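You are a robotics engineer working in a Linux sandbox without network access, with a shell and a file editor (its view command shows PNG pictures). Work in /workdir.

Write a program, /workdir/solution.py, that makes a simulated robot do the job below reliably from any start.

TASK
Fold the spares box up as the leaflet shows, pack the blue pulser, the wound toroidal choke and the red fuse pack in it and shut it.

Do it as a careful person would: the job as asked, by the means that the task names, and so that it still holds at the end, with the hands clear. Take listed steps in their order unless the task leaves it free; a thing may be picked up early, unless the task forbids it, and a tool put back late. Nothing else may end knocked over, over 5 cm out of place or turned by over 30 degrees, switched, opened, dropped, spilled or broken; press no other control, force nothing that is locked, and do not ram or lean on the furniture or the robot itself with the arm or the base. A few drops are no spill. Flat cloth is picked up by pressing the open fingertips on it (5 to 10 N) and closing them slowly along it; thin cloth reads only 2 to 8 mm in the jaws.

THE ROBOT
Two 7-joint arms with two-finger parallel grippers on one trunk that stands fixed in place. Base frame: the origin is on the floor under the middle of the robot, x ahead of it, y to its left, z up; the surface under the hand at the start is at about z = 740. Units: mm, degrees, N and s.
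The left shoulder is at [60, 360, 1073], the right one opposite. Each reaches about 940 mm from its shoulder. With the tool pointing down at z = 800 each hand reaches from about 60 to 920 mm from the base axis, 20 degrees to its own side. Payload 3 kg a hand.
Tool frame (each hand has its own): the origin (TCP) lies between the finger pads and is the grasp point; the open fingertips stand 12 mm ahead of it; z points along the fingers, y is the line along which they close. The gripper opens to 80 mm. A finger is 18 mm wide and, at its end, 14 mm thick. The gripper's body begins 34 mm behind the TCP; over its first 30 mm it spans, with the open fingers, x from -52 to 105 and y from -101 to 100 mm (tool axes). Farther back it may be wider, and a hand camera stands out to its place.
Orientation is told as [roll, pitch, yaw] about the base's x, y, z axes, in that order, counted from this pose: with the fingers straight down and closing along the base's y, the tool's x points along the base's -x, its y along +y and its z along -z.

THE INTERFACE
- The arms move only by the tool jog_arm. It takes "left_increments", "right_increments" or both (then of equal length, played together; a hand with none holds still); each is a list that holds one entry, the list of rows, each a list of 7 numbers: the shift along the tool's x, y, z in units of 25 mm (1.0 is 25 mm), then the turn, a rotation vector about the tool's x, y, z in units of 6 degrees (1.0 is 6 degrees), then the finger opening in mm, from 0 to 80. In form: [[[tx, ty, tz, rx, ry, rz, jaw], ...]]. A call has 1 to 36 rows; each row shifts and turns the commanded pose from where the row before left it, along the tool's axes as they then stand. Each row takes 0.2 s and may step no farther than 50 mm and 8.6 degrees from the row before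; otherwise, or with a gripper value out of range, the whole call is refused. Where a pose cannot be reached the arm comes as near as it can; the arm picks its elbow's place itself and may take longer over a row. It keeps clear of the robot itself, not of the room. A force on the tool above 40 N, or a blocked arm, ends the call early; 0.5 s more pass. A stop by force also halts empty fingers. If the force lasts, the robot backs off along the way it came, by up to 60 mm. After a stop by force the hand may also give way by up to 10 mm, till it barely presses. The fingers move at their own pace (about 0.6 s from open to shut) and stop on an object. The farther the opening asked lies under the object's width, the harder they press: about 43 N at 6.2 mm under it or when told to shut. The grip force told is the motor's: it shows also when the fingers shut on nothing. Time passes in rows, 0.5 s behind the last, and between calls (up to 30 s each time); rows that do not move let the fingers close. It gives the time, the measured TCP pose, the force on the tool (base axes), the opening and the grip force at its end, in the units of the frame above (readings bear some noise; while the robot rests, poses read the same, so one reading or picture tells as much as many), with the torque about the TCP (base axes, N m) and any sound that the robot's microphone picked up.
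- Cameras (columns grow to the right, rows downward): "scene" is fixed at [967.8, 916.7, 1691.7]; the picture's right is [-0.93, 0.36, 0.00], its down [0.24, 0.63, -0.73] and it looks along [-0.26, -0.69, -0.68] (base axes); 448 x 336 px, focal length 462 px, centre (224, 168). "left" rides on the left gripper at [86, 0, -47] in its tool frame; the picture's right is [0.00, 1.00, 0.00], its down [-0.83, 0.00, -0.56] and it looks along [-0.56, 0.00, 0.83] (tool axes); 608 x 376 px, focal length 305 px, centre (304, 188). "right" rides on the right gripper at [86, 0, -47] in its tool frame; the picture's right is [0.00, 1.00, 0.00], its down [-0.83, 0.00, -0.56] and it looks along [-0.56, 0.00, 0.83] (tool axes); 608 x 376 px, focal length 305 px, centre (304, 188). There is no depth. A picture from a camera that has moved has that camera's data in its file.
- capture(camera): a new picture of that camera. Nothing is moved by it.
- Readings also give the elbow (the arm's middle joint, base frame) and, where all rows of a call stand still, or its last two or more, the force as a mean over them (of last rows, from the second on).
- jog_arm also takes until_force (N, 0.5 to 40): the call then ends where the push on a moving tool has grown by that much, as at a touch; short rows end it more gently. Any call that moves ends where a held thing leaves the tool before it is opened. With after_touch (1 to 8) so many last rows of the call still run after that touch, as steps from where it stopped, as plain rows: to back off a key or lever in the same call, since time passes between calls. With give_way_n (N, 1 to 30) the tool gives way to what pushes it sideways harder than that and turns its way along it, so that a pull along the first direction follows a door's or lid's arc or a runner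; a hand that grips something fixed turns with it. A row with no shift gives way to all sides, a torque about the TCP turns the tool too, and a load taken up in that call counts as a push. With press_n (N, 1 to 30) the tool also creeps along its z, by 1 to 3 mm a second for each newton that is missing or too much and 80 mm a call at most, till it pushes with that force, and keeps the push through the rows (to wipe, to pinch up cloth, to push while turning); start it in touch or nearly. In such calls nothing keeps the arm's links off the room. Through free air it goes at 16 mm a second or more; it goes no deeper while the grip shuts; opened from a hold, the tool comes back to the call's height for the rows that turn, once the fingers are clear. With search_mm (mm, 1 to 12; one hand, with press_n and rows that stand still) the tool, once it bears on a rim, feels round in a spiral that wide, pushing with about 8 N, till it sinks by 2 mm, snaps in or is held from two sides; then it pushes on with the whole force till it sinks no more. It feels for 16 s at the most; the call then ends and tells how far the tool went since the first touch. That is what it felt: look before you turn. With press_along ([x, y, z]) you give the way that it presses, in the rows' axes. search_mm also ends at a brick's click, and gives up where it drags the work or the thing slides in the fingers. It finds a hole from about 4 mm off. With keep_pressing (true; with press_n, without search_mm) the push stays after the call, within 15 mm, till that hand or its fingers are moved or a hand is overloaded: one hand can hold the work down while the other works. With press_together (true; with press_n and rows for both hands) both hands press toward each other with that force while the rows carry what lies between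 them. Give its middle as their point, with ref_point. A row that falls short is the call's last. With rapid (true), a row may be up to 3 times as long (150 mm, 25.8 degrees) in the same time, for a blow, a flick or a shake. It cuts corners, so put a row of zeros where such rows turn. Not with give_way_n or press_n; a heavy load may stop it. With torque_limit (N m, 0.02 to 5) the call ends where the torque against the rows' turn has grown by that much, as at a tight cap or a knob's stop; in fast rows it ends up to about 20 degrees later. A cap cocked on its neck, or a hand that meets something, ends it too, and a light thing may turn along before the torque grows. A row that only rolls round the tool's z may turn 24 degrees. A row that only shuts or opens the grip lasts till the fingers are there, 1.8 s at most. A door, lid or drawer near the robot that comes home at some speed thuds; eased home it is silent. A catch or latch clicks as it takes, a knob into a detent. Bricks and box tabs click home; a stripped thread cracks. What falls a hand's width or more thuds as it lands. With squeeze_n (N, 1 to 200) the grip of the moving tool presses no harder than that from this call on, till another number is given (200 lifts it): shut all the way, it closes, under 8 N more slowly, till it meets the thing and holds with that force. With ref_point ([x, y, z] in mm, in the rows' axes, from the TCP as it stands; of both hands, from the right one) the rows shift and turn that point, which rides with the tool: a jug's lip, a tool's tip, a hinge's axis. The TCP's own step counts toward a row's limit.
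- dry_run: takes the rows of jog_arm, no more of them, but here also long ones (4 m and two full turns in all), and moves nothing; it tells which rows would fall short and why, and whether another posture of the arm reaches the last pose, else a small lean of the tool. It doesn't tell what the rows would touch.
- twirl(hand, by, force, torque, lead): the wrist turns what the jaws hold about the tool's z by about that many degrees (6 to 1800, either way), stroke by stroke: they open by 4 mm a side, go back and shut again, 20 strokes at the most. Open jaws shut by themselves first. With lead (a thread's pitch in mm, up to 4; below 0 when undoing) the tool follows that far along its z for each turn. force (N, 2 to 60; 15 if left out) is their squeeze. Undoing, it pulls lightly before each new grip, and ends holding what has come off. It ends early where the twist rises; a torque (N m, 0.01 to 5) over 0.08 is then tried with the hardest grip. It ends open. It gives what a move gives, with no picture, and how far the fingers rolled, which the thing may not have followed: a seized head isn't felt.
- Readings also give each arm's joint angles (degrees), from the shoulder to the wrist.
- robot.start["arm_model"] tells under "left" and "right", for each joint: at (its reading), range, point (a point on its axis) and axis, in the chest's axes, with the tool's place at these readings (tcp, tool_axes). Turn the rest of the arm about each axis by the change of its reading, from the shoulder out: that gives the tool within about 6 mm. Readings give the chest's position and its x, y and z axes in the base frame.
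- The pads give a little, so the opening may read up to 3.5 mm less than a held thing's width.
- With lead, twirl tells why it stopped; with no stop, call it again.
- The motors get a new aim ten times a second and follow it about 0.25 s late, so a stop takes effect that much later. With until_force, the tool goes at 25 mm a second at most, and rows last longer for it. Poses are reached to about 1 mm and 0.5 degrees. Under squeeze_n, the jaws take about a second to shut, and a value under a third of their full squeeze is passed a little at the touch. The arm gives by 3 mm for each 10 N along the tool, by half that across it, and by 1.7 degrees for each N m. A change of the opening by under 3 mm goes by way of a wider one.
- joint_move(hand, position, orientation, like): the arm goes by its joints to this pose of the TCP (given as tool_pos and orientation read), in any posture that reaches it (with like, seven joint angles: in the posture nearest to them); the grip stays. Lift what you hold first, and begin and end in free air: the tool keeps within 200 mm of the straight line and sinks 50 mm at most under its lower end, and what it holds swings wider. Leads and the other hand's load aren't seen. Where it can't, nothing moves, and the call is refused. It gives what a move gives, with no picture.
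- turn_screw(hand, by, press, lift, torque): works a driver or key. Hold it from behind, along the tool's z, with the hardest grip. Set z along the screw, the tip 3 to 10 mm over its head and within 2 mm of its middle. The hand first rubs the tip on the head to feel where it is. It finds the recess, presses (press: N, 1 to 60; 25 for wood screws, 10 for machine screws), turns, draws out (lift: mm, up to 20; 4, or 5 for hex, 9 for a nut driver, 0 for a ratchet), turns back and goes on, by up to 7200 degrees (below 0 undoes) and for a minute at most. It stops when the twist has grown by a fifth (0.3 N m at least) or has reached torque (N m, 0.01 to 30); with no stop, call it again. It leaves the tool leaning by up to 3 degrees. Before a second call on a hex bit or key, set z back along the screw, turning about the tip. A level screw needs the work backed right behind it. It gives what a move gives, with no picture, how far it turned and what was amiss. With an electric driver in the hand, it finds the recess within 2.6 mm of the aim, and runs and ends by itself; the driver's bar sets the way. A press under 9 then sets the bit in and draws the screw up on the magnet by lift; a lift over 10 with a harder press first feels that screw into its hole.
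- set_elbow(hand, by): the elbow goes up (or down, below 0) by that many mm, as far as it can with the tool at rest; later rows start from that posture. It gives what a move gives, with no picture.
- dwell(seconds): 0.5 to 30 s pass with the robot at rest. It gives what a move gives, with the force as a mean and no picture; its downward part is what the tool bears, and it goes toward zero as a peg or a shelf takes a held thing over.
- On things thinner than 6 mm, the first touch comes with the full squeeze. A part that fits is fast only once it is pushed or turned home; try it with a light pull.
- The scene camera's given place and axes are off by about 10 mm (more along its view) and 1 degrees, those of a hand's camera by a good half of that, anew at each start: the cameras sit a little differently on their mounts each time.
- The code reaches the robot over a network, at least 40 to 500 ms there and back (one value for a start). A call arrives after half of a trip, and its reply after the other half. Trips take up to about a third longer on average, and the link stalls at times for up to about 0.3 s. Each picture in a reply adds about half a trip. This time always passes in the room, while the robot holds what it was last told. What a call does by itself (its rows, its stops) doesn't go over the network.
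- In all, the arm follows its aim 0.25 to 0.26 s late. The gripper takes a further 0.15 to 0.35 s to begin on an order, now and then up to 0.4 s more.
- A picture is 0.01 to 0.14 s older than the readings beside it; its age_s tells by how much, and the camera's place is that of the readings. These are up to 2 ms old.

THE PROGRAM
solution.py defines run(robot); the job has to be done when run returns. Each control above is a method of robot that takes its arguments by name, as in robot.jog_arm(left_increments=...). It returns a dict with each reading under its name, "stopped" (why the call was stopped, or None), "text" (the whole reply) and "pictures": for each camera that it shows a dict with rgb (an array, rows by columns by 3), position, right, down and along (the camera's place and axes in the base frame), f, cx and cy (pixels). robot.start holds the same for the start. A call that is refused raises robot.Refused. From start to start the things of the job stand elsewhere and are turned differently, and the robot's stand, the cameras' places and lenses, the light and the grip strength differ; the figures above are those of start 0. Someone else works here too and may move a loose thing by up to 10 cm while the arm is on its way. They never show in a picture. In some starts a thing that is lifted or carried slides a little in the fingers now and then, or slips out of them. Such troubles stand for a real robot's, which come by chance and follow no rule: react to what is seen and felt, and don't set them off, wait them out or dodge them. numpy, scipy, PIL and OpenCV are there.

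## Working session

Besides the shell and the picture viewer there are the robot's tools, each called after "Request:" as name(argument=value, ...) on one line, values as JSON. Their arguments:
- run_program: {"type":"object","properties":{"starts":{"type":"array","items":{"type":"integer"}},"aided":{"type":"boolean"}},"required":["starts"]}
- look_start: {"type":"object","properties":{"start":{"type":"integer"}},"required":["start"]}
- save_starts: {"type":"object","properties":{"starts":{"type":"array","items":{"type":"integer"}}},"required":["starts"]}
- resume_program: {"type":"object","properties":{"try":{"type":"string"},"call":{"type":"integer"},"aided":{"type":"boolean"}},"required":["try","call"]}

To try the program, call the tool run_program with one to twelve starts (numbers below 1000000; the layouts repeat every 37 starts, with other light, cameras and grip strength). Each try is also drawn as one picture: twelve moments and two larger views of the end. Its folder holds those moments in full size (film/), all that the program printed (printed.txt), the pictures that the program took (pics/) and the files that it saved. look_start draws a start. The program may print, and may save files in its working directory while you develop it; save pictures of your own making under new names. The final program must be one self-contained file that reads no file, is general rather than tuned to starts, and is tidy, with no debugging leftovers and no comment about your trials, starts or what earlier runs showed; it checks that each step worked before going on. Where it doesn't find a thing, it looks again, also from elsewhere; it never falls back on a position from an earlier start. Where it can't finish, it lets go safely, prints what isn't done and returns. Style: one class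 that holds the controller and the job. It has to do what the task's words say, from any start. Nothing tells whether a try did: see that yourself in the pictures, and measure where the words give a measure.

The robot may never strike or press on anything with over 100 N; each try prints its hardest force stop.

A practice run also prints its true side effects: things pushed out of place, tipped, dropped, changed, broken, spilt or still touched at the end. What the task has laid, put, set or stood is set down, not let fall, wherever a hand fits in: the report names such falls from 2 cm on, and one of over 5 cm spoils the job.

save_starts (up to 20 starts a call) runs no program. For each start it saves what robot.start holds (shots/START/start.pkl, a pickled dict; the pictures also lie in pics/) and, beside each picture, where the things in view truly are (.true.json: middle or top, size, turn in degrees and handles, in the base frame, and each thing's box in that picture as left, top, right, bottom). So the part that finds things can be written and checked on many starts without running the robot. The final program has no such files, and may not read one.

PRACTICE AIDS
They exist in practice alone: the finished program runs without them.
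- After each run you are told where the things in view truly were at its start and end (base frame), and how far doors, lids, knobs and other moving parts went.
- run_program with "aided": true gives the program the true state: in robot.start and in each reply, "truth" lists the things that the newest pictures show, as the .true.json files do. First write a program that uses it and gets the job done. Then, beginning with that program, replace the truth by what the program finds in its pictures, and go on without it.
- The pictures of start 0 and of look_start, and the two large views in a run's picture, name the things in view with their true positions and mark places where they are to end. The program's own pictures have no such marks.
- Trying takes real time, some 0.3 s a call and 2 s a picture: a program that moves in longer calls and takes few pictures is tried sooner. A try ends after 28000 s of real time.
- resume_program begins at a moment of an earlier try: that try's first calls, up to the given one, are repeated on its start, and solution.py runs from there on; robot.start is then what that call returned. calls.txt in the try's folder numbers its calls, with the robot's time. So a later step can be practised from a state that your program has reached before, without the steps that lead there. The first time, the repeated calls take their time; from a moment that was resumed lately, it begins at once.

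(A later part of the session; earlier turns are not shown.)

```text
start 150: the program ran to its end; ended at 646 s after 287 calls; force stops 0; side effects: none; picture: runs/108_start150/film.png
truly, at the start (base frame, mm): spares box middle [456.0, 159.0, 741.0], turned -43.0 degrees; blue pulser middle [899.0, 335.0, 750.0], turned 22.0 degrees; spares box inside top [457.0, 160.0, 743.0], turned -43.0 degrees; wound toroidal choke middle [560.0, -57.0, 750.0], turned -56.0 degrees; red fuse pack middle [604.0, 22.0, 750.0], turned -137.0 degrees; spares box right front ear middle [460.0, 10.0, 741.0], turned to -0.0 degrees (shut 90.0, open 0.0); spares box right side middle [532.0, 86.0, 741.0], turned to 0.0 degrees (shut 90.0, open 0.0); spares box left lid wing middle [527.0, 373.0, 741.0], turned to 0.0 degrees (shut 90.0, open 0.0); leaflet middle [823.0, -22.0, 873.0], turned -131.0 degrees; spares box lid middle [594.0, 305.0, 741.0], turned to 0.0 degrees (shut 90.0, open 0.0); spares box left back ear middle [450.0, 306.0, 741.0], turned to 0.0 degrees (shut 90.0, open 0.0); spares box lid flap middle [659.0, 373.0, 741.0], turned to 0.0 degrees (shut 90.0, open 0.0); spares box inner wall middle [347.0, 45.0, 741.0], turned to 0.0 degrees (shut 90.0, open 0.0); spares box wall top middle [366.0, 64.0, 741.0], turned to -0.0 degrees (shut 90.0, open 0.0); spares box front wall middle [385.0, 84.0, 741.0], turned to -0.0 degrees (shut 90.0, open 0.0); spares box back wall middle [527.0, 234.0, 741.0], turned to -0.0 degrees (shut 90.0, open 0.0)
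truly, at the end (base frame, mm): spares box middle [413.0, 99.0, 741.0], turned -42.0 degrees; spares box wall top middle [362.0, 42.0, 790.0], turned to 84.6 degrees (shut 90.0, open 0.0); spares box lid middle [418.0, 104.0, 790.0], turned to 91.8 degrees (shut 90.0, open 0.0); spares box lid flap middle [368.0, 48.0, 772.0], turned to 87.7 degrees (shut 90.0, open 0.0); spares box inner wall middle [365.0, 45.0, 766.0], turned to 94.5 degrees (shut 90.0, open 0.0); spares box front wall middle [360.0, 40.0, 766.0], turned to 89.4 degrees (shut 90.0, open 0.0); spares box back wall middle [467.0, 158.0, 766.0], turned to 87.4 degrees (shut 90.0, open 0.0); spares box right lid wing middle [471.0, 52.0, 772.0], turned to 98.7 degrees (shut 90.0, open 0.0); spares box right side middle [474.0, 44.0, 766.0], turned to 90.0 degrees (shut 90.0, open 0.0); spares box left lid wing middle [361.0, 151.0, 772.0], turned to 98.6 degrees (shut 90.0, open 0.0); spares box left side middle [353.0, 154.0, 766.0], turned to 89.1 degrees (shut 90.0, open 0.0); leaflet middle [823.0, -22.0, 873.0], turned -131.0 degrees
truly, parts that move: spares box right front ear turns from 90 (shut) to 0 (open) degrees: -0 at the start, -55 to 90.2 on the way, 89.6 at the end; spares box right side turns from 90 (shut) to 0 (open) degrees: 0 at the start, 0 to 153.9 on the way, 90 at the end; spares box left lid wing turns from 90 (shut) to 0 (open) degrees: 0 at the start, 0 to 172 on the way, 98.6 at the end; spares box lid turns from 90 (shut) to 0 (open) degrees: 0 at the start, -0.2 to 91.8 on the way, 91.8 at the end; spares box left back ear turns from 90 (shut) to 0 (open) degrees: 0 at the start, -42.9 to 93.8 on the way, 89.4 at the end; spares box lid flap turns from 90 (shut) to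 0 (open) degrees: 0 at the start, 0 to 122.1 on the way, 87.7 at the end; spares box inner wall turns from 90 (shut) to 0 (open) degrees: 0 at the start, 0 to 133.6 on the way, 94.5 at the end; spares box wall top turns from 90 (shut) to 0 (open) degrees: -0 at the start, -0 to 88.3 on the way, 84.6 at the end

start 151: the program ran to its end; ended at 568 s after 225 calls; force stops 0; side effects: none; picture: runs/108_start151/film.png
truly, at the start (base frame, mm): spares box middle [572.0, 82.0, 741.0], turned -59.0 degrees; blue pulser middle [883.0, 86.0, 750.0], turned -49.0 degrees; spares box inside top [574.0, 83.0, 743.0], turned -59.0 degrees; wound toroidal choke middle [775.0, -4.0, 750.0], turned -177.0 degrees; red fuse pack middle [513.0, -185.0, 750.0], turned 100.0 degrees; spares box right front ear middle [537.0, -62.0, 741.0], turned to -0.0 degrees (shut 90.0, open 0.0); spares box left side middle [517.0, 173.0, 741.0], turned to 0.0 degrees (shut 90.0, open 0.0); spares box left back ear middle [605.0, 226.0, 741.0], turned to 0.0 degrees (shut 90.0, open 0.0); spares box left front ear middle [428.0, 118.0, 741.0], turned to -0.0 degrees (shut 90.0, open 0.0); spares box back wall middle [660.0, 136.0, 741.0], turned to -0.0 degrees (shut 90.0, open 0.0); spares box front wall middle [484.0, 29.0, 741.0], turned to -0.0 degrees (shut 90.0, open 0.0); spares box right side middle [627.0, -8.0, 741.0], turned to 0.0 degrees (shut 90.0, open 0.0); spares box wall top middle [460.0, 15.0, 741.0], turned to -0.0 degrees (shut 90.0, open 0.0); spares box inner wall middle [437.0, 1.0, 741.0], turned to 0.0 degrees (shut 90.0, open 0.0); spares box left lid wing middle [697.0, 270.0, 741.0], turned to 0.0 degrees (shut 90.0, open 0.0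); spares box lid middle [744.0, 187.0, 741.0], turned to 0.0 degrees (shut 90.0, open 0.0)
truly, at the end (base frame, mm): spares box middle [495.0, 16.0, 742.0], turned -60.0 degrees; blue pulser middle [600.0, -46.0, 750.0], turned 121.0 degrees; spares box inside top [496.0, 17.0, 743.0], turned -60.0 degrees; wound toroidal choke middle [734.0, -44.0, 750.0], turned -177.0 degrees; red fuse pack middle [513.0, -185.0, 750.0], turned 100.0 degrees; spares box wall top middle [429.0, -22.0, 790.0], turned to 84.4 degrees (shut 90.0, open 0.0); spares box right side middle [536.0, -54.0, 766.0], turned to 90.6 degrees (shut 90.0, open 0.0); spares box left lid wing middle [634.0, 183.0, 760.0], turned to 98.5 degrees (shut 90.0, open 0.0); spares box inner wall middle [433.0, -20.0, 766.0], turned to 94.7 degrees (shut 90.0, open 0.0); spares box lid flap middle [748.0, 164.0, 750.0], turned to 25.7 degrees (shut 90.0, open 0.0); spares box right back ear middle [589.0, 9.0, 765.0], turned to 85.8 degrees (shut 90.0, open 0.0); spares box lid middle [669.0, 118.0, 741.0], turned to 0.0 degrees (shut 90.0, open 0.0); spares box right lid wing middle [709.0, 55.0, 760.0], turned to 97.9 degrees (shut 90.0, open 0.0); spares box left side middle [454.0, 87.0, 766.0], turned to 89.0 degrees (shut 90.0, open 0.0); spares box left back ear middle [534.0, 103.0, 766.0], turned to 85.8 degrees (shut 90.0, open 0.0); spares box back wall middle [584.0, 68.0, 742.0], turned to -0.0 degrees (shut 90.0, open 0.0)
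truly, parts that move: spares box right front ear turns from 90 (shut) to 0 (open) degrees: -0 at the start, -66.6 to 90.4 on the way, 89.6 at the end; spares box left side turns from 90 (shut) to 0 (open) degrees: 0 at the start, 0 to 153.5 on the way, 89 at the end; spares box left back ear turns from 90 (shut) to 0 (open) degrees: 0 at the start, -53.9 to 94 on the way, 85.8 at the end; spares box left front ear turns from 90 (shut) to 0 (open) degrees: -0 at the start, -53.9 to 91 on the way, 89.6 at the end; spares box back wall turns from 90 (shut) to 0 (open) degrees: -0 at the start, -0.7 to 0.3 on the way, -0 at the end; spares box front wall turns from 90 (shut) to 0 (open) degrees: -0 at the start, -0.1 to 90.7 on the way, 89.4 at the end; spares box right side turns from 90 (shut) to 0 (open) degrees: 0 at the start, 0 to 157.4 on the way, 90.6 at the end; spares box wall top turns from 90 (shut) to 0 (open) degrees: -0 at the start, -0 to 88.4 on the way, 84.4 at the end

start 153: the program ran to its end; ended at 709 s after 289 calls; force stops 0; side effects: none; picture: runs/108_start153/film.png
truly, at the start (base frame, mm): spares box middle [511.0, 4.0, 741.0], turned -66.0 degrees; blue pulser middle [845.0, -111.0, 750.0], turned 109.0 degrees; spares box inside top [512.0, 5.0, 743.0], turned -66.0 degrees; wound toroidal choke middle [710.0, -126.0, 750.0], turned 60.0 degrees; red fuse pack middle [448.0, -247.0, 750.0], turned 123.0 degrees; spares box left lid wing middle [660.0, 173.0, 741.0], turned to 0.0 degrees (shut 90.0, open 0.0); spares box left back ear middle [563.0, 142.0, 741.0], turned to 0.0 degrees (shut 90.0, open 0.0); leaflet middle [627.0, -397.0, 873.0], turned -179.0 degrees; spares box lid middle [695.0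, 85.0, 741.0], turned to -0.0 degrees (shut 90.0, open 0.0); spares box back wall middle [606.0, 45.0, 741.0], turned to -0.0 degrees (shut 90.0, open 0.0); spares box left side middle [469.0, 101.0, 741.0], turned to 0.0 degrees (shut 90.0, open 0.0); spares box lid flap middle [781.0, 122.0, 741.0], turned to 0.0 degrees (shut 90.0, open 0.0); spares box right lid wing middle [736.0, -2.0, 741.0], turned to 0.0 degrees (shut 90.0, open 0.0); spares box right back ear middle [647.0, -51.0, 741.0], turned to 0.0 degrees (shut 90.0, open 0.0); spares box left front ear middle [373.0, 59.0, 741.0], turned to -0.0 degrees (shut 90.0, open 0.0); spares box right side middle [553.0, -93.0, 741.0], turned to -0.0 degrees (shut 90.0, open 0.0)
truly, at the end (base frame, mm): spares box wall top middle [420.0, -54.0, 790.0], turned to 83.0 degrees (shut 90.0, open 0.0); spares box lid middle [494.0, -15.0, 791.0], turned to 91.3 degrees (shut 90.0, open 0.0); spares box lid flap middle [428.0, -50.0, 774.0], turned to 88.1 degrees (shut 90.0, open 0.0); spares box inner wall middle [424.0, -52.0, 767.0], turned to 96.1 degrees (shut 90.0, open 0.0); spares box front wall middle [417.0, -55.0, 766.0], turned to 89.4 degrees (shut 90.0, open 0.0); spares box right lid wing middle [525.0, -82.0, 773.0], turned to 99.0 degrees (shut 90.0, open 0.0); spares box back wall middle [558.0, 19.0, 766.0], turned to 87.3 degrees (shut 90.0, open 0.0); spares box right side middle [525.0, -90.0, 766.0], turned to 90.5 degrees (shut 90.0, open 0.0); spares box left lid wing middle [456.0, 49.0, 773.0], turned to 98.9 degrees (shut 90.0, open 0.0); spares box left side middle [449.0, 54.0, 766.0], turned to 89.1 degrees (shut 90.0, open 0.0); small toroid middle [922.0, 45.0, 757.0], turned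 180.0 degrees; leaflet middle [627.0, -397.0, 873.0], turned -179.0 degrees
truly, parts that move: spares box left lid wing turns from 90 (shut) to 0 (open) degrees: 0 at the start, -0.2 to 172 on the way, 98.9 at the end; spares box left back ear turns from 90 (shut) to 0 (open) degrees: 0 at the start, -51 to 91.7 on the way, 89.4 at the end; spares box lid turns from 90 (shut) to 0 (open) degrees: -0 at the start, -0.1 to 91.4 on the way, 91.3 at the end; spares box back wall turns from 90 (shut) to 0 (open) degrees: -0 at the start, -0.4 to 90.5 on the way, 87.3 at the end; spares box left side turns from 90 (shut) to 0 (open) degrees: 0 at the start, 0 to 152.7 on the way, 89.1 at the end; spares box lid flap turns from 90 (shut) to 0 (open) degrees: 0 at the start, 0 to 123 on the way, 88.1 at the end; spares box right lid wing turns from 90 (shut) to 0 (open) degrees: 0 at the start, 0 to 172 on the way, 99 at the end; spares box right back ear turns from 90 (shut) to 0 (open) degrees: 0 at the start, -48.2 to 92.4 on the way, 89.4 at the end

start 154: the program ran to its end; ended at 738 s after 326 calls; force stops 3, the hardest at 40 N; side effects: none; picture: runs/108_start154/film.png
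truly, at the start (base frame, mm): spares box middle [543.0, 48.0, 741.0], turned -58.0 degrees; blue pulser middle [872.0, 63.0, 750.0], turned 59.0 degrees; spares box inside top [545.0, 49.0, 743.0], turned -58.0 degrees; wound toroidal choke middle [612.0, -147.0, 750.0], turned -180.0 degrees; red fuse pack middle [770.0, -56.0, 750.0], turned -134.0 degrees; spares box left back ear middle [575.0, 192.0, 741.0], turned to 0.0 degrees (shut 90.0, open 0.0); spares box left side middle [488.0, 138.0, 741.0], turned to 0.0 degrees (shut 90.0, open 0.0); spares box right front ear middle [509.0, -97.0, 741.0], turned to -0.0 degrees (shut 90.0, open 0.0); spares box back wall middle [631.0, 102.0, 741.0], turned to -0.0 degrees (shut 90.0, open 0.0); spares box left lid wing middle [667.0, 236.0, 741.0], turned to 0.0 degrees (shut 90.0, open 0.0); spares box left front ear middle [399.0, 83.0, 741.0], turned to -0.0 degrees (shut 90.0, open 0.0); spares box lid middle [715.0, 154.0, 741.0], turned to 0.0 degrees (shut 90.0, open 0.0); spares box inner wall middle [409.0, -35.0, 741.0], turned to 0.0 degrees (shut 90.0, open 0.0); spares box right side middle [599.0, -42.0, 741.0], turned to 0.0 degrees (shut 90.0, open 0.0); spares box front wall middle [455.0, -6.0, 741.0], turned to -0.0 degrees (shut 90.0, open 0.0); spares box wall top middle [432.0, -21.0, 741.0], turned to -0.0 degrees (shut 90.0, open 0.0)
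truly, at the end (base frame, mm): spares box wall top middle [415.0, -29.0, 790.0], turned to 86.2 degrees (shut 90.0, open 0.0); spares box lid middle [487.0, 13.0, 791.0], turned to 91.5 degrees (shut 90.0, open 0.0); spares box lid flap middle [423.0, -25.0, 773.0], turned to 88.0 degrees (shut 90.0, open 0.0); spares box inner wall middle [419.0, -27.0, 766.0], turned to 92.9 degrees (shut 90.0, open 0.0); spares box front wall middle [413.0, -31.0, 766.0], turned to 89.4 degrees (shut 90.0, open 0.0); spares box back wall middle [550.0, 50.0, 766.0], turned to 87.3 degrees (shut 90.0, open 0.0); spares box right lid wing middle [522.0, -53.0, 773.0], turned to 98.4 degrees (shut 90.0, open 0.0); spares box right side middle [522.0, -61.0, 766.0], turned to 90.3 degrees (shut 90.0, open 0.0); spares box left lid wing middle [446.0, 75.0, 773.0], turned to 98.3 degrees (shut 90.0, open 0.0); spares box left side middle [439.0, 80.0, 766.0], turned to 89.2 degrees (shut 90.0, open 0.0); small toroid middle [832.0, 401.0, 757.0], turned -135.0 degrees; leaflet middle [878.0, -208.0, 873.0], turned -133.0 degrees
truly, parts that move: spares box left back ear turns from 90 (shut) to 0 (open) degrees: 0 at the start, -52.8 to 95.2 on the way, 89.4 at the end; spares box left side turns from 90 (shut) to 0 (open) degrees: 0 at the start, 0 to 153.2 on the way, 89.2 at the end; spares box right front ear turns from 90 (shut) to 0 (open) degrees: -0 at the start, -53.6 to 90.4 on the way, 89.6 at the end; spares box back wall turns from 90 (shut) to 0 (open) degrees: -0 at the start, -1 to 90.5 on the way, 87.3 at the end; spares box left lid wing turns from 90 (shut) to 0 (open) degrees: 0 at the start, 0 to 172 on the way, 98.3 at the end; spares box left front ear turns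 from 90 (shut) to 0 (open) degrees: -0 at the start, -52.8 to 90.7 on the way, 89.6 at the end; spares box lid turns from 90 (shut) to 0 (open) degrees: 0 at the start, -0.6 to 92 on the way, 91.5 at the end; spares box inner wall turns from 90 (shut) to 0 (open) degrees: 0 at the start, 0 to 132 on the way, 92.9 at the end

start 156: the program ran to its end; ended at 691 s after 307 calls; force stops 4, the hardest at 40 N; side effects: none; picture: runs/108_start156/film.png
truly, at the start (base frame, mm): spares box middle [548.0, 30.0, 741.0], turned -43.0 degrees; blue pulser middle [921.0, 164.0, 750.0], turned -28.0 degrees; spares box inside top [549.0, 31.0, 743.0], turned -43.0 degrees; wound toroidal choke middle [760.0, -79.0, 750.0], turned -130.0 degrees; red fuse pack middle [649.0, -165.0, 750.0], turned -97.0 degrees; spares box left lid wing middle [616.0, 245.0, 741.0], turned to 0.0 degrees (shut 90.0, open 0.0); spares box right front ear middle [555.0, -119.0, 741.0], turned to -0.0 degrees (shut 90.0, open 0.0); spares box inner wall middle [442.0, -86.0, 741.0], turned to 0.0 degrees (shut 90.0, open 0.0); spares box lid middle [684.0, 178.0, 741.0], turned to 0.0 degrees (shut 90.0, open 0.0); spares box wall top middle [460.0, -66.0, 741.0], turned to -0.0 degrees (shut 90.0, open 0.0); spares box lid flap middle [748.0, 247.0, 741.0], turned to 0.0 degrees (shut 90.0, open 0.0); spares box left back ear middle [540.0, 177.0, 741.0], turned to 0.0 degrees (shut 90.0, open 0.0); spares box front wall middle [478.0, -46.0, 741.0], turned to -0.0 degrees (shut 90.0, open 0.0); spares box back wall middle [618.0, 106.0, 741.0], turned to -0.0 degrees (shut 90.0, open 0.0); spares box right lid wing middle [757.0, 116.0, 741.0], turned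 to 0.0 degrees (shut 90.0, open 0.0); spares box right side middle [626.0, -41.0, 741.0], turned to 0.0 degrees (shut 90.0, open 0.0)
truly, at the end (base frame, mm): spares box wall top middle [461.0, -92.0, 790.0], turned to 84.4 degrees (shut 90.0, open 0.0); spares box lid middle [516.0, -30.0, 790.0], turned to 92.3 degrees (shut 90.0, open 0.0); spares box lid flap middle [466.0, -86.0, 771.0], turned to 87.3 degrees (shut 90.0, open 0.0); spares box inner wall middle [463.0, -89.0, 766.0], turned to 94.7 degrees (shut 90.0, open 0.0); spares box front wall middle [458.0, -95.0, 766.0], turned to 89.4 degrees (shut 90.0, open 0.0); spares box back wall middle [565.0, 24.0, 766.0], turned to 87.4 degrees (shut 90.0, open 0.0); spares box right lid wing middle [569.0, -82.0, 772.0], turned to 98.4 degrees (shut 90.0, open 0.0); spares box right side middle [572.0, -90.0, 766.0], turned to 90.0 degrees (shut 90.0, open 0.0); spares box left lid wing middle [459.0, 17.0, 772.0], turned to 98.7 degrees (shut 90.0, open 0.0); spares box left side middle [450.0, 19.0, 766.0], turned to 89.5 degrees (shut 90.0, open 0.0); leaflet middle [858.0, -201.0, 873.0], turned -135.0 degrees; small toroid middle [832.0, 401.0, 757.0], turned -135.0 degrees
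truly, parts that move: spares box left lid wing turns from 90 (shut) to 0 (open) degrees: 0 at the start, 0 to 172 on the way, 98.7 at the end; spares box right front ear turns from 90 (shut) to 0 (open) degrees: -0 at the start, -40.9 to 93.3 on the way, 89.6 at the end; spares box inner wall turns from 90 (shut) to 0 (open) degrees: 0 at the start, 0 to 128.8 on the way, 94.7 at the end; spares box lid turns from 90 (shut) to 0 (open) degrees: 0 at the start, -0.3 to 92.3 on the way, 92.3 at the end; spares box wall top turns from 90 (shut) to 0 (open) degrees: -0 at the start, -0 to 88 on the way, 84.4 at the end; spares box lid flap turns from 90 (shut) to 0 (open) degrees: 0 at the start, 0 to 122.7 on the way, 87.3 at the end; spares box left back ear turns from 90 (shut) to 0 (open) degrees: 0 at the start, -55.4 to 94.3 on the way, 89.4 at the end; spares box front wall turns from 90 (shut) to 0 (open) degrees: -0 at the start, -0.1 to 90.7 on the way, 89.4 at the end

start 157: the program ran to its end; ended at 603 s after 206 calls; force stops 1, the hardest at 40 N; side effects: none; picture: runs/108_start157/film.png
truly, at the start (base frame, mm): spares box middle [583.0, 85.0, 741.0], turned -36.0 degrees; blue pulser middle [919.0, 198.0, 750.0], turned -107.0 degrees; spares box inside top [584.0, 86.0, 743.0], turned -36.0 degrees; wound toroidal choke middle [712.0, -49.0, 750.0], turned -165.0 degrees; red fuse pack middle [578.0, -192.0, 750.0], turned 102.0 degrees; spares box left back ear middle [557.0, 230.0, 741.0], turned to 0.0 degrees (shut 90.0, open 0.0); spares box left side middle [497.0, 147.0, 741.0], turned to 0.0 degrees (shut 90.0, open 0.0); spares box left lid wing middle [625.0, 307.0, 741.0], turned to 0.0 degrees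 (shut 90.0, open 0.0); spares box back wall middle [643.0, 169.0, 741.0], turned to -0.0 degrees (shut 90.0, open 0.0); spares box left front ear middle [436.0, 61.0, 741.0], turned to -0.0 degrees (shut 90.0, open 0.0); spares box inner wall middle [491.0, -43.0, 741.0], turned to 0.0 degrees (shut 90.0, open 0.0); spares box right front ear middle [608.0, -62.0, 741.0], turned to -0.0 degrees (shut 90.0, open 0.0); spares box wall top middle [507.0, -21.0, 741.0], turned to -0.0 degrees (shut 90.0, open 0.0); spares box lid middle [700.0, 249.0, 741.0], turned to 0.0 degrees (shut 90.0, open 0.0); spares box front wall middle [523.0, 1.0, 741.0], turned to -0.0 degrees (shut 90.0, open 0.0); leaflet middle [838.0, -161.0, 873.0], turned -136.0 degrees
truly, at the end (base frame, mm): spares box middle [500.0, -51.0, 742.0], turned -39.0 degrees; blue pulser middle [919.0, 198.0, 750.0], turned -107.0 degrees; spares box inside top [501.0, -49.0, 743.0], turned -39.0 degrees; wound toroidal choke middle [712.0, -49.0, 750.0], turned -165.0 degrees; red fuse pack middle [578.0, -192.0, 750.0], turned 102.0 degrees; spares box wall top middle [452.0, -110.0, 790.0], turned to 82.9 degrees (shut 90.0, open 0.0); spares box right side middle [563.0, -102.0, 766.0], turned to 90.0 degrees (shut 90.0, open 0.0); spares box inner wall middle [455.0, -107.0, 767.0], turned to 96.2 degrees (shut 90.0, open 0.0); spares box left lid wing middle [570.0, 155.0, 760.0], turned to 99.0 degrees (shut 90.0, open 0.0); spares box lid flap middle [684.0, 178.0, 748.0], turned to 17.9 degrees (shut 90.0, open 0.0); spares box right back ear middle [591.0, -24.0, 766.0], turned to 85.3 degrees (shut 90.0, open 0.0); spares box lid middle [626.0, 106.0, 741.0], turned to 0.1 degrees (shut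 90.0, open 0.0); spares box right lid wing middle [686.0, 62.0, 760.0], turned to 99.0 degrees (shut 90.0, open 0.0); spares box left side middle [436.0, 1.0, 766.0], turned to 89.0 degrees (shut 90.0, open 0.0); spares box left back ear middle [506.0, 45.0, 766.0], turned to 84.6 degrees (shut 90.0, open 0.0); spares box back wall middle [565.0, 30.0, 742.0], turned to -0.1 degrees (shut 90.0, open 0.0)
truly, parts that move: spares box left back ear turns from 90 (shut) to 0 (open) degrees: 0 at the start, -48.3 to 92.9 on the way, 84.6 at the end; spares box left side turns from 90 (shut) to 0 (open) degrees: 0 at the start, 0 to 152 on the way, 89 at the end; spares box left lid wing turns from 90 (shut) to 0 (open) degrees: 0 at the start, 0 to 172 on the way, 99 at the end; spares box back wall turns from 90 (shut) to 0 (open) degrees: -0 at the start, -0.5 to 1 on the way, -0.1 at the end; spares box left front ear turns from 90 (shut) to 0 (open) degrees: -0 at the start, -48.4 to 91.2 on the way, 89.6 at the end; spares box inner wall turns from 90 (shut) to 0 (open) degrees: 0 at the start, 0 to 133.2 on the way, 96.2 at the end; spares box right front ear turns from 90 (shut) to 0 (open) degrees: -0 at the start, -43.1 to 92.9 on the way, 89.6 at the end; spares box wall top turns from 90 (shut) to 0 (open) degrees: -0 at the start, -0 to 86.6 on the way, 82.9 at the end

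start 160: the program ran to its end; ended at 624 s after 288 calls; force stops 0; side effects: none; picture: runs/108_start160/film.png
truly, at the start (base frame, mm): spares box middle [555.0, 98.0, 741.0], turned -55.0 degrees; blue pulser middle [818.0, 69.0, 750.0], turned 123.0 degrees; spares box inside top [556.0, 99.0, 743.0], turned -55.0 degrees; wound toroidal choke middle [602.0, -199.0, 750.0], turned -139.0 degrees; red fuse pack middle [644.0, -85.0, 750.0], turned 158.0 degrees; spares box right front ear middle [529.0, -48.0, 741.0], turned to -0.0 degrees (shut 90.0, open 0.0); spares box left back ear middle [579.0, 244.0, 741.0], turned to 0.0 degrees (shut 90.0, open 0.0); spares box left side middle [494.0, 185.0, 741.0], turned to -0.0 degrees (shut 90.0, open 0.0); spares box left lid wing middle [668.0, 293.0, 741.0], turned to 0.0 degrees (shut 90.0, open 0.0); spares box inner wall middle [425.0, 9.0, 741.0], turned to 0.0 degrees (shut 90.0, open 0.0); spares box back wall middle [640.0, 157.0, 741.0], turned to -0.0 degrees (shut 90.0, open 0.0); spares box wall top middle [447.0, 24.0, 741.0], turned to -0.0 degrees (shut 90.0, open 0.0); spares box left front ear middle [408.0, 125.0, 741.0], turned to -0.0 degrees (shut 90.0, open 0.0); spares box front wall middle [470.0, 39.0, 741.0], turned to -0.0 degrees (shut 90.0, open 0.0); spares box right side middle [615.0, 11.0, 741.0], turned to 0.0 degrees (shut 90.0, open 0.0); spares box lid middle [720.0, 213.0, 741.0], turned to 0.0 degrees (shut 90.0, open 0.0)
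truly, at the end (base frame, mm): spares box wall top middle [431.0, -5.0, 790.0], turned to 83.9 degrees (shut 90.0, open 0.0); spares box lid middle [497.0, 44.0, 790.0], turned to 91.7 degrees (shut 90.0, open 0.0); spares box lid flap middle [437.0, 0.0, 771.0], turned to 88.0 degrees (shut 90.0, open 0.0); spares box inner wall middle [434.0, -3.0, 767.0], turned to 95.2 degrees (shut 90.0, open 0.0); spares box front wall middle [428.0, -7.0, 766.0], turned to 89.4 degrees (shut 90.0, open 0.0); spares box right lid wing middle [539.0, -17.0, 772.0], turned to 98.2 degrees (shut 90.0, open 0.0); spares box back wall middle [556.0, 88.0, 766.0], turned to 87.9 degrees (shut 90.0, open 0.0); spares box right side middle [541.0, -25.0, 766.0], turned to 90.0 degrees (shut 90.0, open 0.0); spares box left lid wing middle [450.0, 102.0, 772.0], turned to 98.6 degrees (shut 90.0, open 0.0); spares box left side middle [443.0, 106.0, 766.0], turned to 89.1 degrees (shut 90.0, open 0.0); small toroid middle [832.0, 401.0, 757.0], turned -135.0 degrees; leaflet middle [851.0, -177.0, 873.0], turned -129.0 degrees
truly, parts that move: spares box right front ear turns from 90 (shut) to 0 (open) degrees: -0 at the start, -64.6 to 91.5 on the way, 89.6 at the end; spares box left back ear turns from 90 (shut) to 0 (open) degrees: 0 at the start, -51.4 to 94.6 on the way, 89.4 at the end; spares box left side turns from 90 (shut) to 0 (open) degrees: -0 at the start, -0 to 152.9 on the way, 89.1 at the end; spares box left lid wing turns from 90 (shut) to 0 (open) degrees: 0 at the start, 0 to 172 on the way, 98.6 at the end; spares box inner wall turns from 90 (shut) to 0 (open) degrees: 0 at the start, 0 to 135.8 on the way, 95.2 at the end; spares box back wall turns from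 90 (shut) to 0 (open) degrees: -0 at the start, -0.8 to 90.5 on the way, 87.9 at the end; spares box wall top turns from 90 (shut) to 0 (open) degrees: -0 at the start, -0 to 88.2 on the way, 83.9 at the end; spares box left front ear turns from 90 (shut) to 0 (open) degrees: -0 at the start, -51.5 to 91.7 on the way, 89.6 at the end

start 161: the program ran to its end; ended at 711 s after 328 calls; force stops 0; side effects: none; picture: runs/108_start161/film.png
truly, at the start (base frame, mm): spares box middle [489.0, 21.0, 741.0], turned -77.0 degrees; blue pulser middle [872.0, -201.0, 750.0], turned -12.0 degrees; spares box inside top [491.0, 21.0, 743.0], turned -77.0 degrees; wound toroidal choke middle [572.0, -197.0, 750.0], turned -163.0 degrees; red fuse pack middle [324.0, -141.0, 750.0], turned 79.0 degrees; spares box left back ear middle [566.0, 146.0, 741.0], turned to 0.0 degrees (shut 90.0, open 0.0); spares box left side middle [466.0, 124.0, 741.0], turned to 0.0 degrees (shut 90.0, open 0.0); spares box left lid wing middle [668.0, 159.0, 741.0], turned to 0.0 degrees (shut 90.0, open 0.0); spares box back wall middle [590.0, 44.0, 741.0], turned to -0.0 degrees (shut 90.0, open 0.0); leaflet middle [586.0, -344.0, 873.0], turned -180.0 degrees; spares box lid middle [685.0, 65.0, 741.0], turned to -0.0 degrees (shut 90.0, open 0.0); spares box left front ear middle [364.0, 101.0, 741.0], turned to -0.0 degrees (shut 90.0, open 0.0); spares box front wall middle [388.0, -1.0, 741.0], turned to -0.0 degrees (shut 90.0, open 0.0); spares box right back ear middle [612.0, -60.0, 741.0], turned to 0.0 degrees (shut 90.0, open 0.0); spares box wall top middle [361.0, -7.0, 741.0], turned to -0.0 degrees (shut 90.0, open 0.0); spares box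 right side middle [512.0, -82.0, 741.0], turned to 0.0 degrees (shut 90.0, open 0.0)
truly, at the end (base frame, mm): spares box wall top middle [370.0, -16.0, 790.0], turned to 83.2 degrees (shut 90.0, open 0.0); spares box lid flap middle [378.0, -14.0, 771.0], turned to 87.6 degrees (shut 90.0, open 0.0); spares box front wall middle [367.0, -17.0, 766.0], turned to 89.4 degrees (shut 90.0, open 0.0); spares box inner wall middle [374.0, -15.0, 767.0], turned to 95.9 degrees (shut 90.0, open 0.0); spares box lid middle [450.0, 6.0, 790.0], turned to 92.1 degrees (shut 90.0, open 0.0); spares box right lid wing middle [467.0, -66.0, 772.0], turned to 98.5 degrees (shut 90.0, open 0.0); spares box right side middle [465.0, -74.0, 766.0], turned to 90.3 degrees (shut 90.0, open 0.0); spares box back wall middle [521.0, 26.0, 766.0], turned to 87.6 degrees (shut 90.0, open 0.0); spares box left lid wing middle [427.0, 77.0, 772.0], turned to 98.7 degrees (shut 90.0, open 0.0); spares box left side middle [421.0, 83.0, 766.0], turned to 89.2 degrees (shut 90.0, open 0.0); leaflet middle [586.0, -344.0, 873.0], turned -180.0 degrees
truly, parts that move: spares box left back ear turns from 90 (shut) to 0 (open) degrees: 0 at the start, -48.5 to 92.2 on the way, 89.4 at the end; spares box left side turns from 90 (shut) to 0 (open) degrees: 0 at the start, 0 to 152 on the way, 89.2 at the end; spares box left lid wing turns from 90 (shut) to 0 (open) degrees: 0 at the start, -0.1 to 172 on the way, 98.7 at the end; spares box back wall turns from 90 (shut) to 0 (open) degrees: -0 at the start, -1.1 to 90.5 on the way, 87.6 at the end; spares box lid turns from 90 (shut) to 0 (open) degrees: -0 at the start, -0.3 to 92.1 on the way, 92.1 at the end; spares box left front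 ear turns from 90 (shut) to 0 (open) degrees: -0 at the start, -48.5 to 91.8 on the way, 89.6 at the end; spares box front wall turns from 90 (shut) to 0 (open) degrees: -0 at the start, -0.3 to 90.7 on the way, 89.4 at the end; spares box right back ear turns from 90 (shut) to 0 (open) degrees: 0 at the start, -67.2 to 94.2 on the way, 89.4 at the end

start 164: the program ran to its end; ended at 638 s after 283 calls; force stops 3, the hardest at 40 N; side effects: none; picture: runs/108_start164/film.png
truly, at the start (base frame, mm): spares box middle [505.0, -58.0, 741.0], turned -69.0 degrees; blue pulser middle [887.0, -332.0, 750.0], turned -75.0 degrees; spares box inside top [506.0, -57.0, 743.0], turned -69.0 degrees; wound toroidal choke middle [700.0, -174.0, 750.0], turned -164.0 degrees; red fuse pack middle [562.0, -263.0, 750.0], turned 164.0 degrees; leaflet middle [515.0, -421.0, 873.0], turned -179.0 degrees; spares box left lid wing middle [660.0, 105.0, 741.0], turned to 0.0 degrees (shut 90.0, open 0.0); spares box left back ear middle [562.0, 78.0, 741.0], turned to 0.0 degrees (shut 90.0, open 0.0); spares box lid middle [692.0, 15.0, 741.0], turned to -0.0 degrees (shut 90.0, open 0.0); spares box lid flap middle [779.0, 49.0, 741.0], turned to 0.0 degrees (shut 90.0, open 0.0); spares box back wall middle [601.0, -20.0, 741.0], turned to -0.0 degrees (shut 90.0, open 0.0); spares box left side middle [466.0, 40.0, 741.0], turned to 0.0 degrees (shut 90.0, open 0.0); spares box right lid wing middle [730.0, -72.0, 741.0], turned to 0.0 degrees (shut 90.0, open 0.0); spares box right back ear middle [639.0, -119.0, 741.0], turned to 0.0 degrees (shut 90.0, open 0.0); spares box right front ear middle [445.0, -194.0, 741.0], turned to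 -0.0 degrees (shut 90.0, open 0.0); spares box left front ear middle [368.0, 2.0, 741.0], turned to -0.0 degrees (shut 90.0, open 0.0)
truly, at the end (base frame, mm): spares box wall top middle [368.0, -120.0, 790.0], turned to 86.1 degrees (shut 90.0, open 0.0); spares box lid middle [444.0, -87.0, 790.0], turned to 91.9 degrees (shut 90.0, open 0.0); spares box lid flap middle [375.0, -117.0, 770.0], turned to 87.9 degrees (shut 90.0, open 0.0); spares box inner wall middle [372.0, -119.0, 766.0], turned to 93.0 degrees (shut 90.0, open 0.0); spares box front wall middle [365.0, -122.0, 766.0], turned to 89.4 degrees (shut 90.0, open 0.0); spares box back wall middle [511.0, -58.0, 766.0], turned to 88.0 degrees (shut 90.0, open 0.0); spares box right lid wing middle [471.0, -156.0, 772.0], turned to 99.0 degrees (shut 90.0, open 0.0); spares box right side middle [470.0, -165.0, 766.0], turned to 89.7 degrees (shut 90.0, open 0.0); spares box left lid wing middle [411.0, -21.0, 772.0], turned to 98.7 degrees (shut 90.0, open 0.0); spares box left side middle [405.0, -15.0, 766.0], turned to 89.1 degrees (shut 90.0, open 0.0); leaflet middle [515.0, -421.0, 873.0], turned -179.0 degrees
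truly, parts that move: spares box left lid wing turns from 90 (shut) to 0 (open) degrees: 0 at the start, 0 to 172 on the way, 98.7 at the end; spares box left back ear turns from 90 (shut) to 0 (open) degrees: 0 at the start, -46.4 to 91.9 on the way, 89.4 at the end; spares box lid turns from 90 (shut) to 0 (open) degrees: -0 at the start, -0.3 to 91.9 on the way, 91.9 at the end; spares box lid flap turns from 90 (shut) to 0 (open) degrees: 0 at the start, 0 to 122.8 on the way, 87.9 at the end; spares box back wall turns from 90 (shut) to 0 (open) degrees: -0 at the start, -0.6 to 90.5 on the way, 88 at the end; spares box left side turns from 90 (shut) to 0 (open) degrees: 0 at the start, 0 to 151.4 on the way, 89.1 at the end; spares box right lid wing turns from 90 (shut) to 0 (open) degrees: 0 at the start, 0 to 172 on the way, 99 at the end; spares box right back ear turns from 90 (shut) to 0 (open) degrees: 0 at the start, -65.3 to 91.3 on the way, 89.4 at the end
```

```bash
cd /workdir; dev/S 108 | grep -v 'fit // q0.[78].* FL[0-9/]*$\|part // choke True'
```

```text
== 108_start150
  end LS90 RS90 RF90 RB89 LF90 LB90 WT85 IW94 FW89 FL88 LW99 RW99 LID92 BW87
== 108_start151
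  #191 fit // q0.68 err[0.7 -0.4 0. ] FL35/26
  Not done: folding the back wall, and all that follows it.
  end LS90 RS91 RF90 RB86 LF90 LB86 WT85 IW94 FW89 FL26 LW99 RW98
== 108_start153
  end LS89 RS90 RF90 RB89 LF90 LB90 WT83 IW96 FW89 FL88 LW99 RW99 LID91 BW88
== 108_start154
  #161 fold_panel t395 A[-130.1 200.6 0.5] F[1 0 0] w30 | // stopped in row 3 (left hand): th
  #207 pick t509 A[134.1 350.8 23.2] F[0 0 0] w66 | // stopped in row 3 (left hand): the force on the tool changed by as much as was asked
  fetching the blue pulser: the fingers came down on something
  #227 fit // q0.56 err[4.4 1.7 -0. ] LB73/86
  #232 fit // q0.69 err[0.5 -0.8 -0.1]
  #285 transfer t664 B[25.8 40.8 10.8] F[1 0 -1] w35 | // stopped in row 6 (right hand): the held thing left the tool
  packing the wound toroidal choke: a hand was stopped
  #287 let_go t667 B[25.7 41.1 10.8] F[0 0 0] w35 | // stopped in row 3 (right hand): the force on the tool changed by as much as was asked
  end LS90 RS91 RF90 RB89 LF90 LB90 WT87 IW92 FW89 FL88 LW98 RW98 BW88 LID92
== 108_start156
  #22 rise t61 A[-146. 8.3 50.4] F[0 -1 2] w30 B[29.3 -10.1 6.1] F[1 1 1] w80 | // stopped in row 2 (right hand): t
  #201 fit // q0.66 err[2.1 -1.7 -0.5]
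  #251 travel t595 B[178.6 113.7 83.9] F[0 0 1] w0 | // stopped in row 7 (right hand): the held thing left the tool
  packing the wound toroidal choke: a hand was stopped
  end LS91 RS89 RF89 RB89 LF89 LB90 WT85 IW94 FW89 FL88 LW99 RW98 LID92 BW88
== 108_start157
  #184 raise_lid t536 A[-47.3 89.9 215.9] F[0 1 -1] w0 | // left hand out of reach, : row 19 (row 19: the arm would meet the other arm; short by 5.0 mm and 0.0 degrees)
  left q[27. 9. 11. 124. -25. 50. 17.] e[166. 288. 1371.] right q[-12. 36. 41. 138. 44. -13. -80.] e[303. -362. 1290.]
  #191 fit // q0.82 err[0.5 -0. 0.3] FW81/89 FL6/18 slope256/268
  #196 raise_lid t573 A[-45. 91.1 217.8] F[0 0 0] w0 | box=[-1 -2]1t1 // left hand out of reach, : row 19 (row 19: the arm would meet the other arm; short by 6.0 mm and 0.0 degrees)
  left q[23. 10. 15. 123. -25. 51. 17.] e[173. 286. 1374.] right q[-14. 38. 44. 137. 54. -13. -90.] e[305. -365. 1286.]
  #203 fit // q0.85 err[0.5 0.2 0.2] FW80/89 slope255/268
  Not done: folding the back wall, and all that follows it.
  end LS89 RS89 RF90 RB86 LF90 LB85 WT83 IW96 FW89 FL18 LW99 RW99
== 108_start160
  #179 travel t421 A[168. 141. 87.9] F[0 -1 0] w0 | // stopped in row 9 (left hand): the held thing left the tool
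  fetching the blue pulser: a hand was stopped
  #199 fit // q0.64 err[1.1 -1.9 -0.1]
  end LS89 RS90 RF90 RB90 LF90 LB90 WT84 IW95 FW89 FL88 LW99 RW98 BW88 LID92
== 108_start161
  #235 pick t568 B[215.9 68. 23. ] F[0 0 0] w62 | // stopped in row 3 (right hand): the force on the tool changed by as much as was asked
  packing the wound toroidal choke: the fingers came down on something
  #324 fit // q0.66 err[-1.4 0.8 -1.1] LID73/92 FL74/88
  end LS89 RS91 RF90 RB89 LF90 LB90 WT83 IW96 FW90 FL88 LW99 RW99 LID92 BW88
== 108_start164
  #7 part // pulser True [7.2 5.6 9.3] least0.6
  end LS89 RS89 RF90 RB89 LF90 LB90 WT86 IW93 FW89 FL88 LW99 RW99 LID92 BW88
== 108_start173
  #118 roll_front t320 B[14.6 -67.4 7.5] F[-1 2 2] w12 | box=[-3 7]1t0 LS=89 WT=64 IW=112 // stopped in row 11 (right hand):
  #286 shut_lid t703 B[25.5 -106.6 31.3] F[0 -1 0] w0 | // right hand out of reach, : row 3 (row 3: joint 4, 6 at its end (1 is at the shoulder); short by 4.0 mm and 0.0 degrees)
  left q[21. 62. 10. 59. 5. 78. -144.] e[353. 234. 1153.] right q[52. 21. -6. 172. 1. -32. 35.] e[187. -218. 1338.]
  shutting the lid: a hand could not reach its place
  #292 part // pulser True [-7.7 -2. -4.3] least0.86
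  #298 shut_lid t736 B[26.8 -110.4 33.5] F[1 1 0] w0 | // right hand out of reach, : row 3 (row 3: joint 4, 6 at its end (1 is at the shoulder); short by 5.0 mm and 0.0 degrees)
  left q[22. 61. 8. 60. 6. 77. -145.] e[349. 233. 1161.] right q[55. 21. -8. 172. 0. -33. 37.] e[177. -211. 1339.]
  shutting the lid: a hand could not reach its place
  #304 part // pulser True [-8. -1.7 -4.5] least0.86
  #310 shut_lid t769 B[26.6 -109.5 31.4] F[-1 0 0] w0 | // right hand out of reach, : row 3 (row 3: joint 4, 6 at its end (1 is at the shoulder); short by 5.0 mm and 0.0 degrees)
  left q[21. 62. 9. 58. 5. 78. -144.] e[348. 233. 1152.] right q[54. 21. -8. 172. 0. -32. 36.] e[181. -214. 1342.]
  shutting the lid: a hand could not reach its place
  #316 part // pulser True [-9.8 -2.1 -5.3] least0.86
  Not done: shutting the lid, and all that follows it.
  end LS89 RS91 RF90 RB86 LF90 LB87 WT84 IW95 FW89 FL67 LW100 RW99 LID1 BW28
== 108_start175
  #142 lift_edge t337 A[-16.6 310.9 22.7] F[-3 8 2] w0 | box=[5 -6]1t0 FL=29 // right hand out of reach, : row 8 (row 8: the arm would meet the other arm; short by 5.0 mm and 0.0 degrees)
  left q[12. 35. 14. 123. 2. 28. -120.] e[296. 287. 1288.] right q[46. 29. 9. 135. 32. 5. 29.] e[206. -188. 1309.]
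  #143 lift_edge t339 A[-16. 310.7 21.9] F[-7 12 2] w0 B[38.2 167.3 4.3] F[5 -9 34] w60 | // right hand out of reach, : row 5 (row 5: the arm would meet the other arm; short by 3.0 mm and 0.0 degrees)
  left q[8. 36. 18. 123. -2. 28. -117.] e[302. 296. 1286.] right q[46. 29. 8. 135. 32. 6. 29.] e[208. -186. 1308.]
  #144 lift_edge t340 A[-15.6 309.4 21.3] F[0 0 0] w0 B[39. 166.3 4.7] F[0 -1 3] w60 | box=[9 -12]2t0 FL=11 // stopped in row 4 (left hand): th
  folding the flap: a hand was stopped
  #159 lift_edge t366 A[-15.3 315. 16. ] F[-1 8 0] w0 | box=[2 -5]0t0 FL=26 // right hand out of reach, : row 6 (row 6: the arm would meet the other arm; short by 4.0 mm and 0.0 degrees)
  left q[19. 35. 8. 121. 11. 29. -125.] e[290. 268. 1283.] right q[44. 30. 10. 134. 33. 5. 25.] e[216. -192. 1302.]
  #160 lift_edge t368 A[-15.3 316.1 12.9] F[-4 16 4] w0 B[37.9 168. 4.2] F[2 -5 32] w60 | FL=22 // right hand out of reach, : row 6 (row 6: the arm would meet the other arm; short by 5.0 mm and 0.0 degrees)
  left q[14. 36. 12. 121. 5. 28. -120.] e[299. 279. 1282.] right q[44. 31. 10. 133. 33. 6. 24.] e[220. -189. 1300.]
  #161 lift_edge t369 A[-14.9 314.3 12.4] F[1 -1 0] w0 B[38. 167.2 4.5] F[0 0 4] w60 | box=[3 -8]0t0 FL=12 // stopped in row 3 (left hand): th
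  folding the flap: a hand was stopped
  #200 slide_tray t471 B[0.9 -73.9 32.6] F[-1 0 0] w50 | // left hand out of reach, : row 5 (row 5: the arm is stretched; short by 11.0 mm and 0.0 degrees)
  left q[22. 80. 5. 29. -5. 70. -70.] e[360. 232. 1046.] right q[37. 11. 2. 137. -1. 32. 44.] e[168. -275. 1369.]
  sliding the box into reach: a hand could not reach its place
  #207 slide_tray t483 B[0.1 -67.8 21.3] F[0 0 2] w9 | box=[1 9]1t0 IW=100 // left hand out of reach, : row 11 (row 11: the arm is stretched; short by 9.0 mm and 0.0 degrees)
  left q[23. 90. 5. 14. -5. 76. -70.] e[350. 227. 989.] right q[37. 11. 2. 136. -1. 33. 44.] e[170. -270. 1369.]
  sliding the box into reach: a hand could not reach its place
  #214 slide_tray t495 B[-0.4 -69. 22.8] F[-1 0 0] w9 | box=[1 7]0t0 IW=102 // left hand out of reach, : row 11 (row 11: joint 4 at its end (1 is at the shoulder); short by 9.0 mm and 0.0 degrees)
  left q[23. 94. 10. 6. -10. 80. -70.] e[337. 224. 970.] right q[36. 10. 2. 137. -0. 32. 43.] e[170. -274. 1368.]
  sliding the box into reach: a hand could not reach its place
  #217 rise t500 B[-0.5 -71.5 58. ] F[0 0 0] w71 A[-107.9 255.5 129.7] F[0 0 0] w70 | // left hand out of reach, : row 2 (row 2: joint 4 at its end (1 is at the shoulder); short by 36.0 mm and 0.0 degrees)
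  left q[23. 91. 22. 6. -22. 83. -69.] e[339. 210. 991.] right q[36. 10. 2. 137. -0. 32. 43.] e[170. -274. 1368.]
  #218 rise t501 B[0.1 -71.1 58.2] F[-1 -1 1] w71 A[-113.5 260.9 132.7] F[-1 0 0] w70 | // left hand out of reach, : row 1 (row 1: joint 4 at its end (1 is at the shoulder); short by 7.0 mm and 0.0 degrees)
  left q[22. 92. 25. 6. -26. 83. -69.] e[337. 205. 990.] right q[36. 9. 2. 139. -0. 32. 43.] e[163. -278. 1373.]
  Not done: a hand could not reach its place, and all that follows it.
  end LS89 RS90 RF89 RB84 LF90 LB84 WT77 IW102 FW89 FL55 LW99 RW99
== 108_start183
  #165 raise_lid t428 A[-47.2 54.2 215.7] F[0 0 1] w2 | box=[-3 -2]-0t1 RB=89 LID=8 FL=24 // left hand out of reach, : row 19 (row 19: the arm is stretched; short by 6.0 mm and 1.0 degrees)
  left q[32. 63. 8. 33. -0. 113. -75.] e[325. 183. 1144.] right q[5. 46. 8. 92. 8. 61. -152.] e[343. -324. 1231.]
  #198 pick t504 B[58.7 -198.2 0.5] F[-1 0 0] w80 | // stopped in row 4 (right hand): the force on the tool changed by as much as was asked
  end LS90 RS89 RF90 RB89 LF90 LB90 WT84 IW95 FW90 FL87 LW99 RW99 LID93 BW88
```

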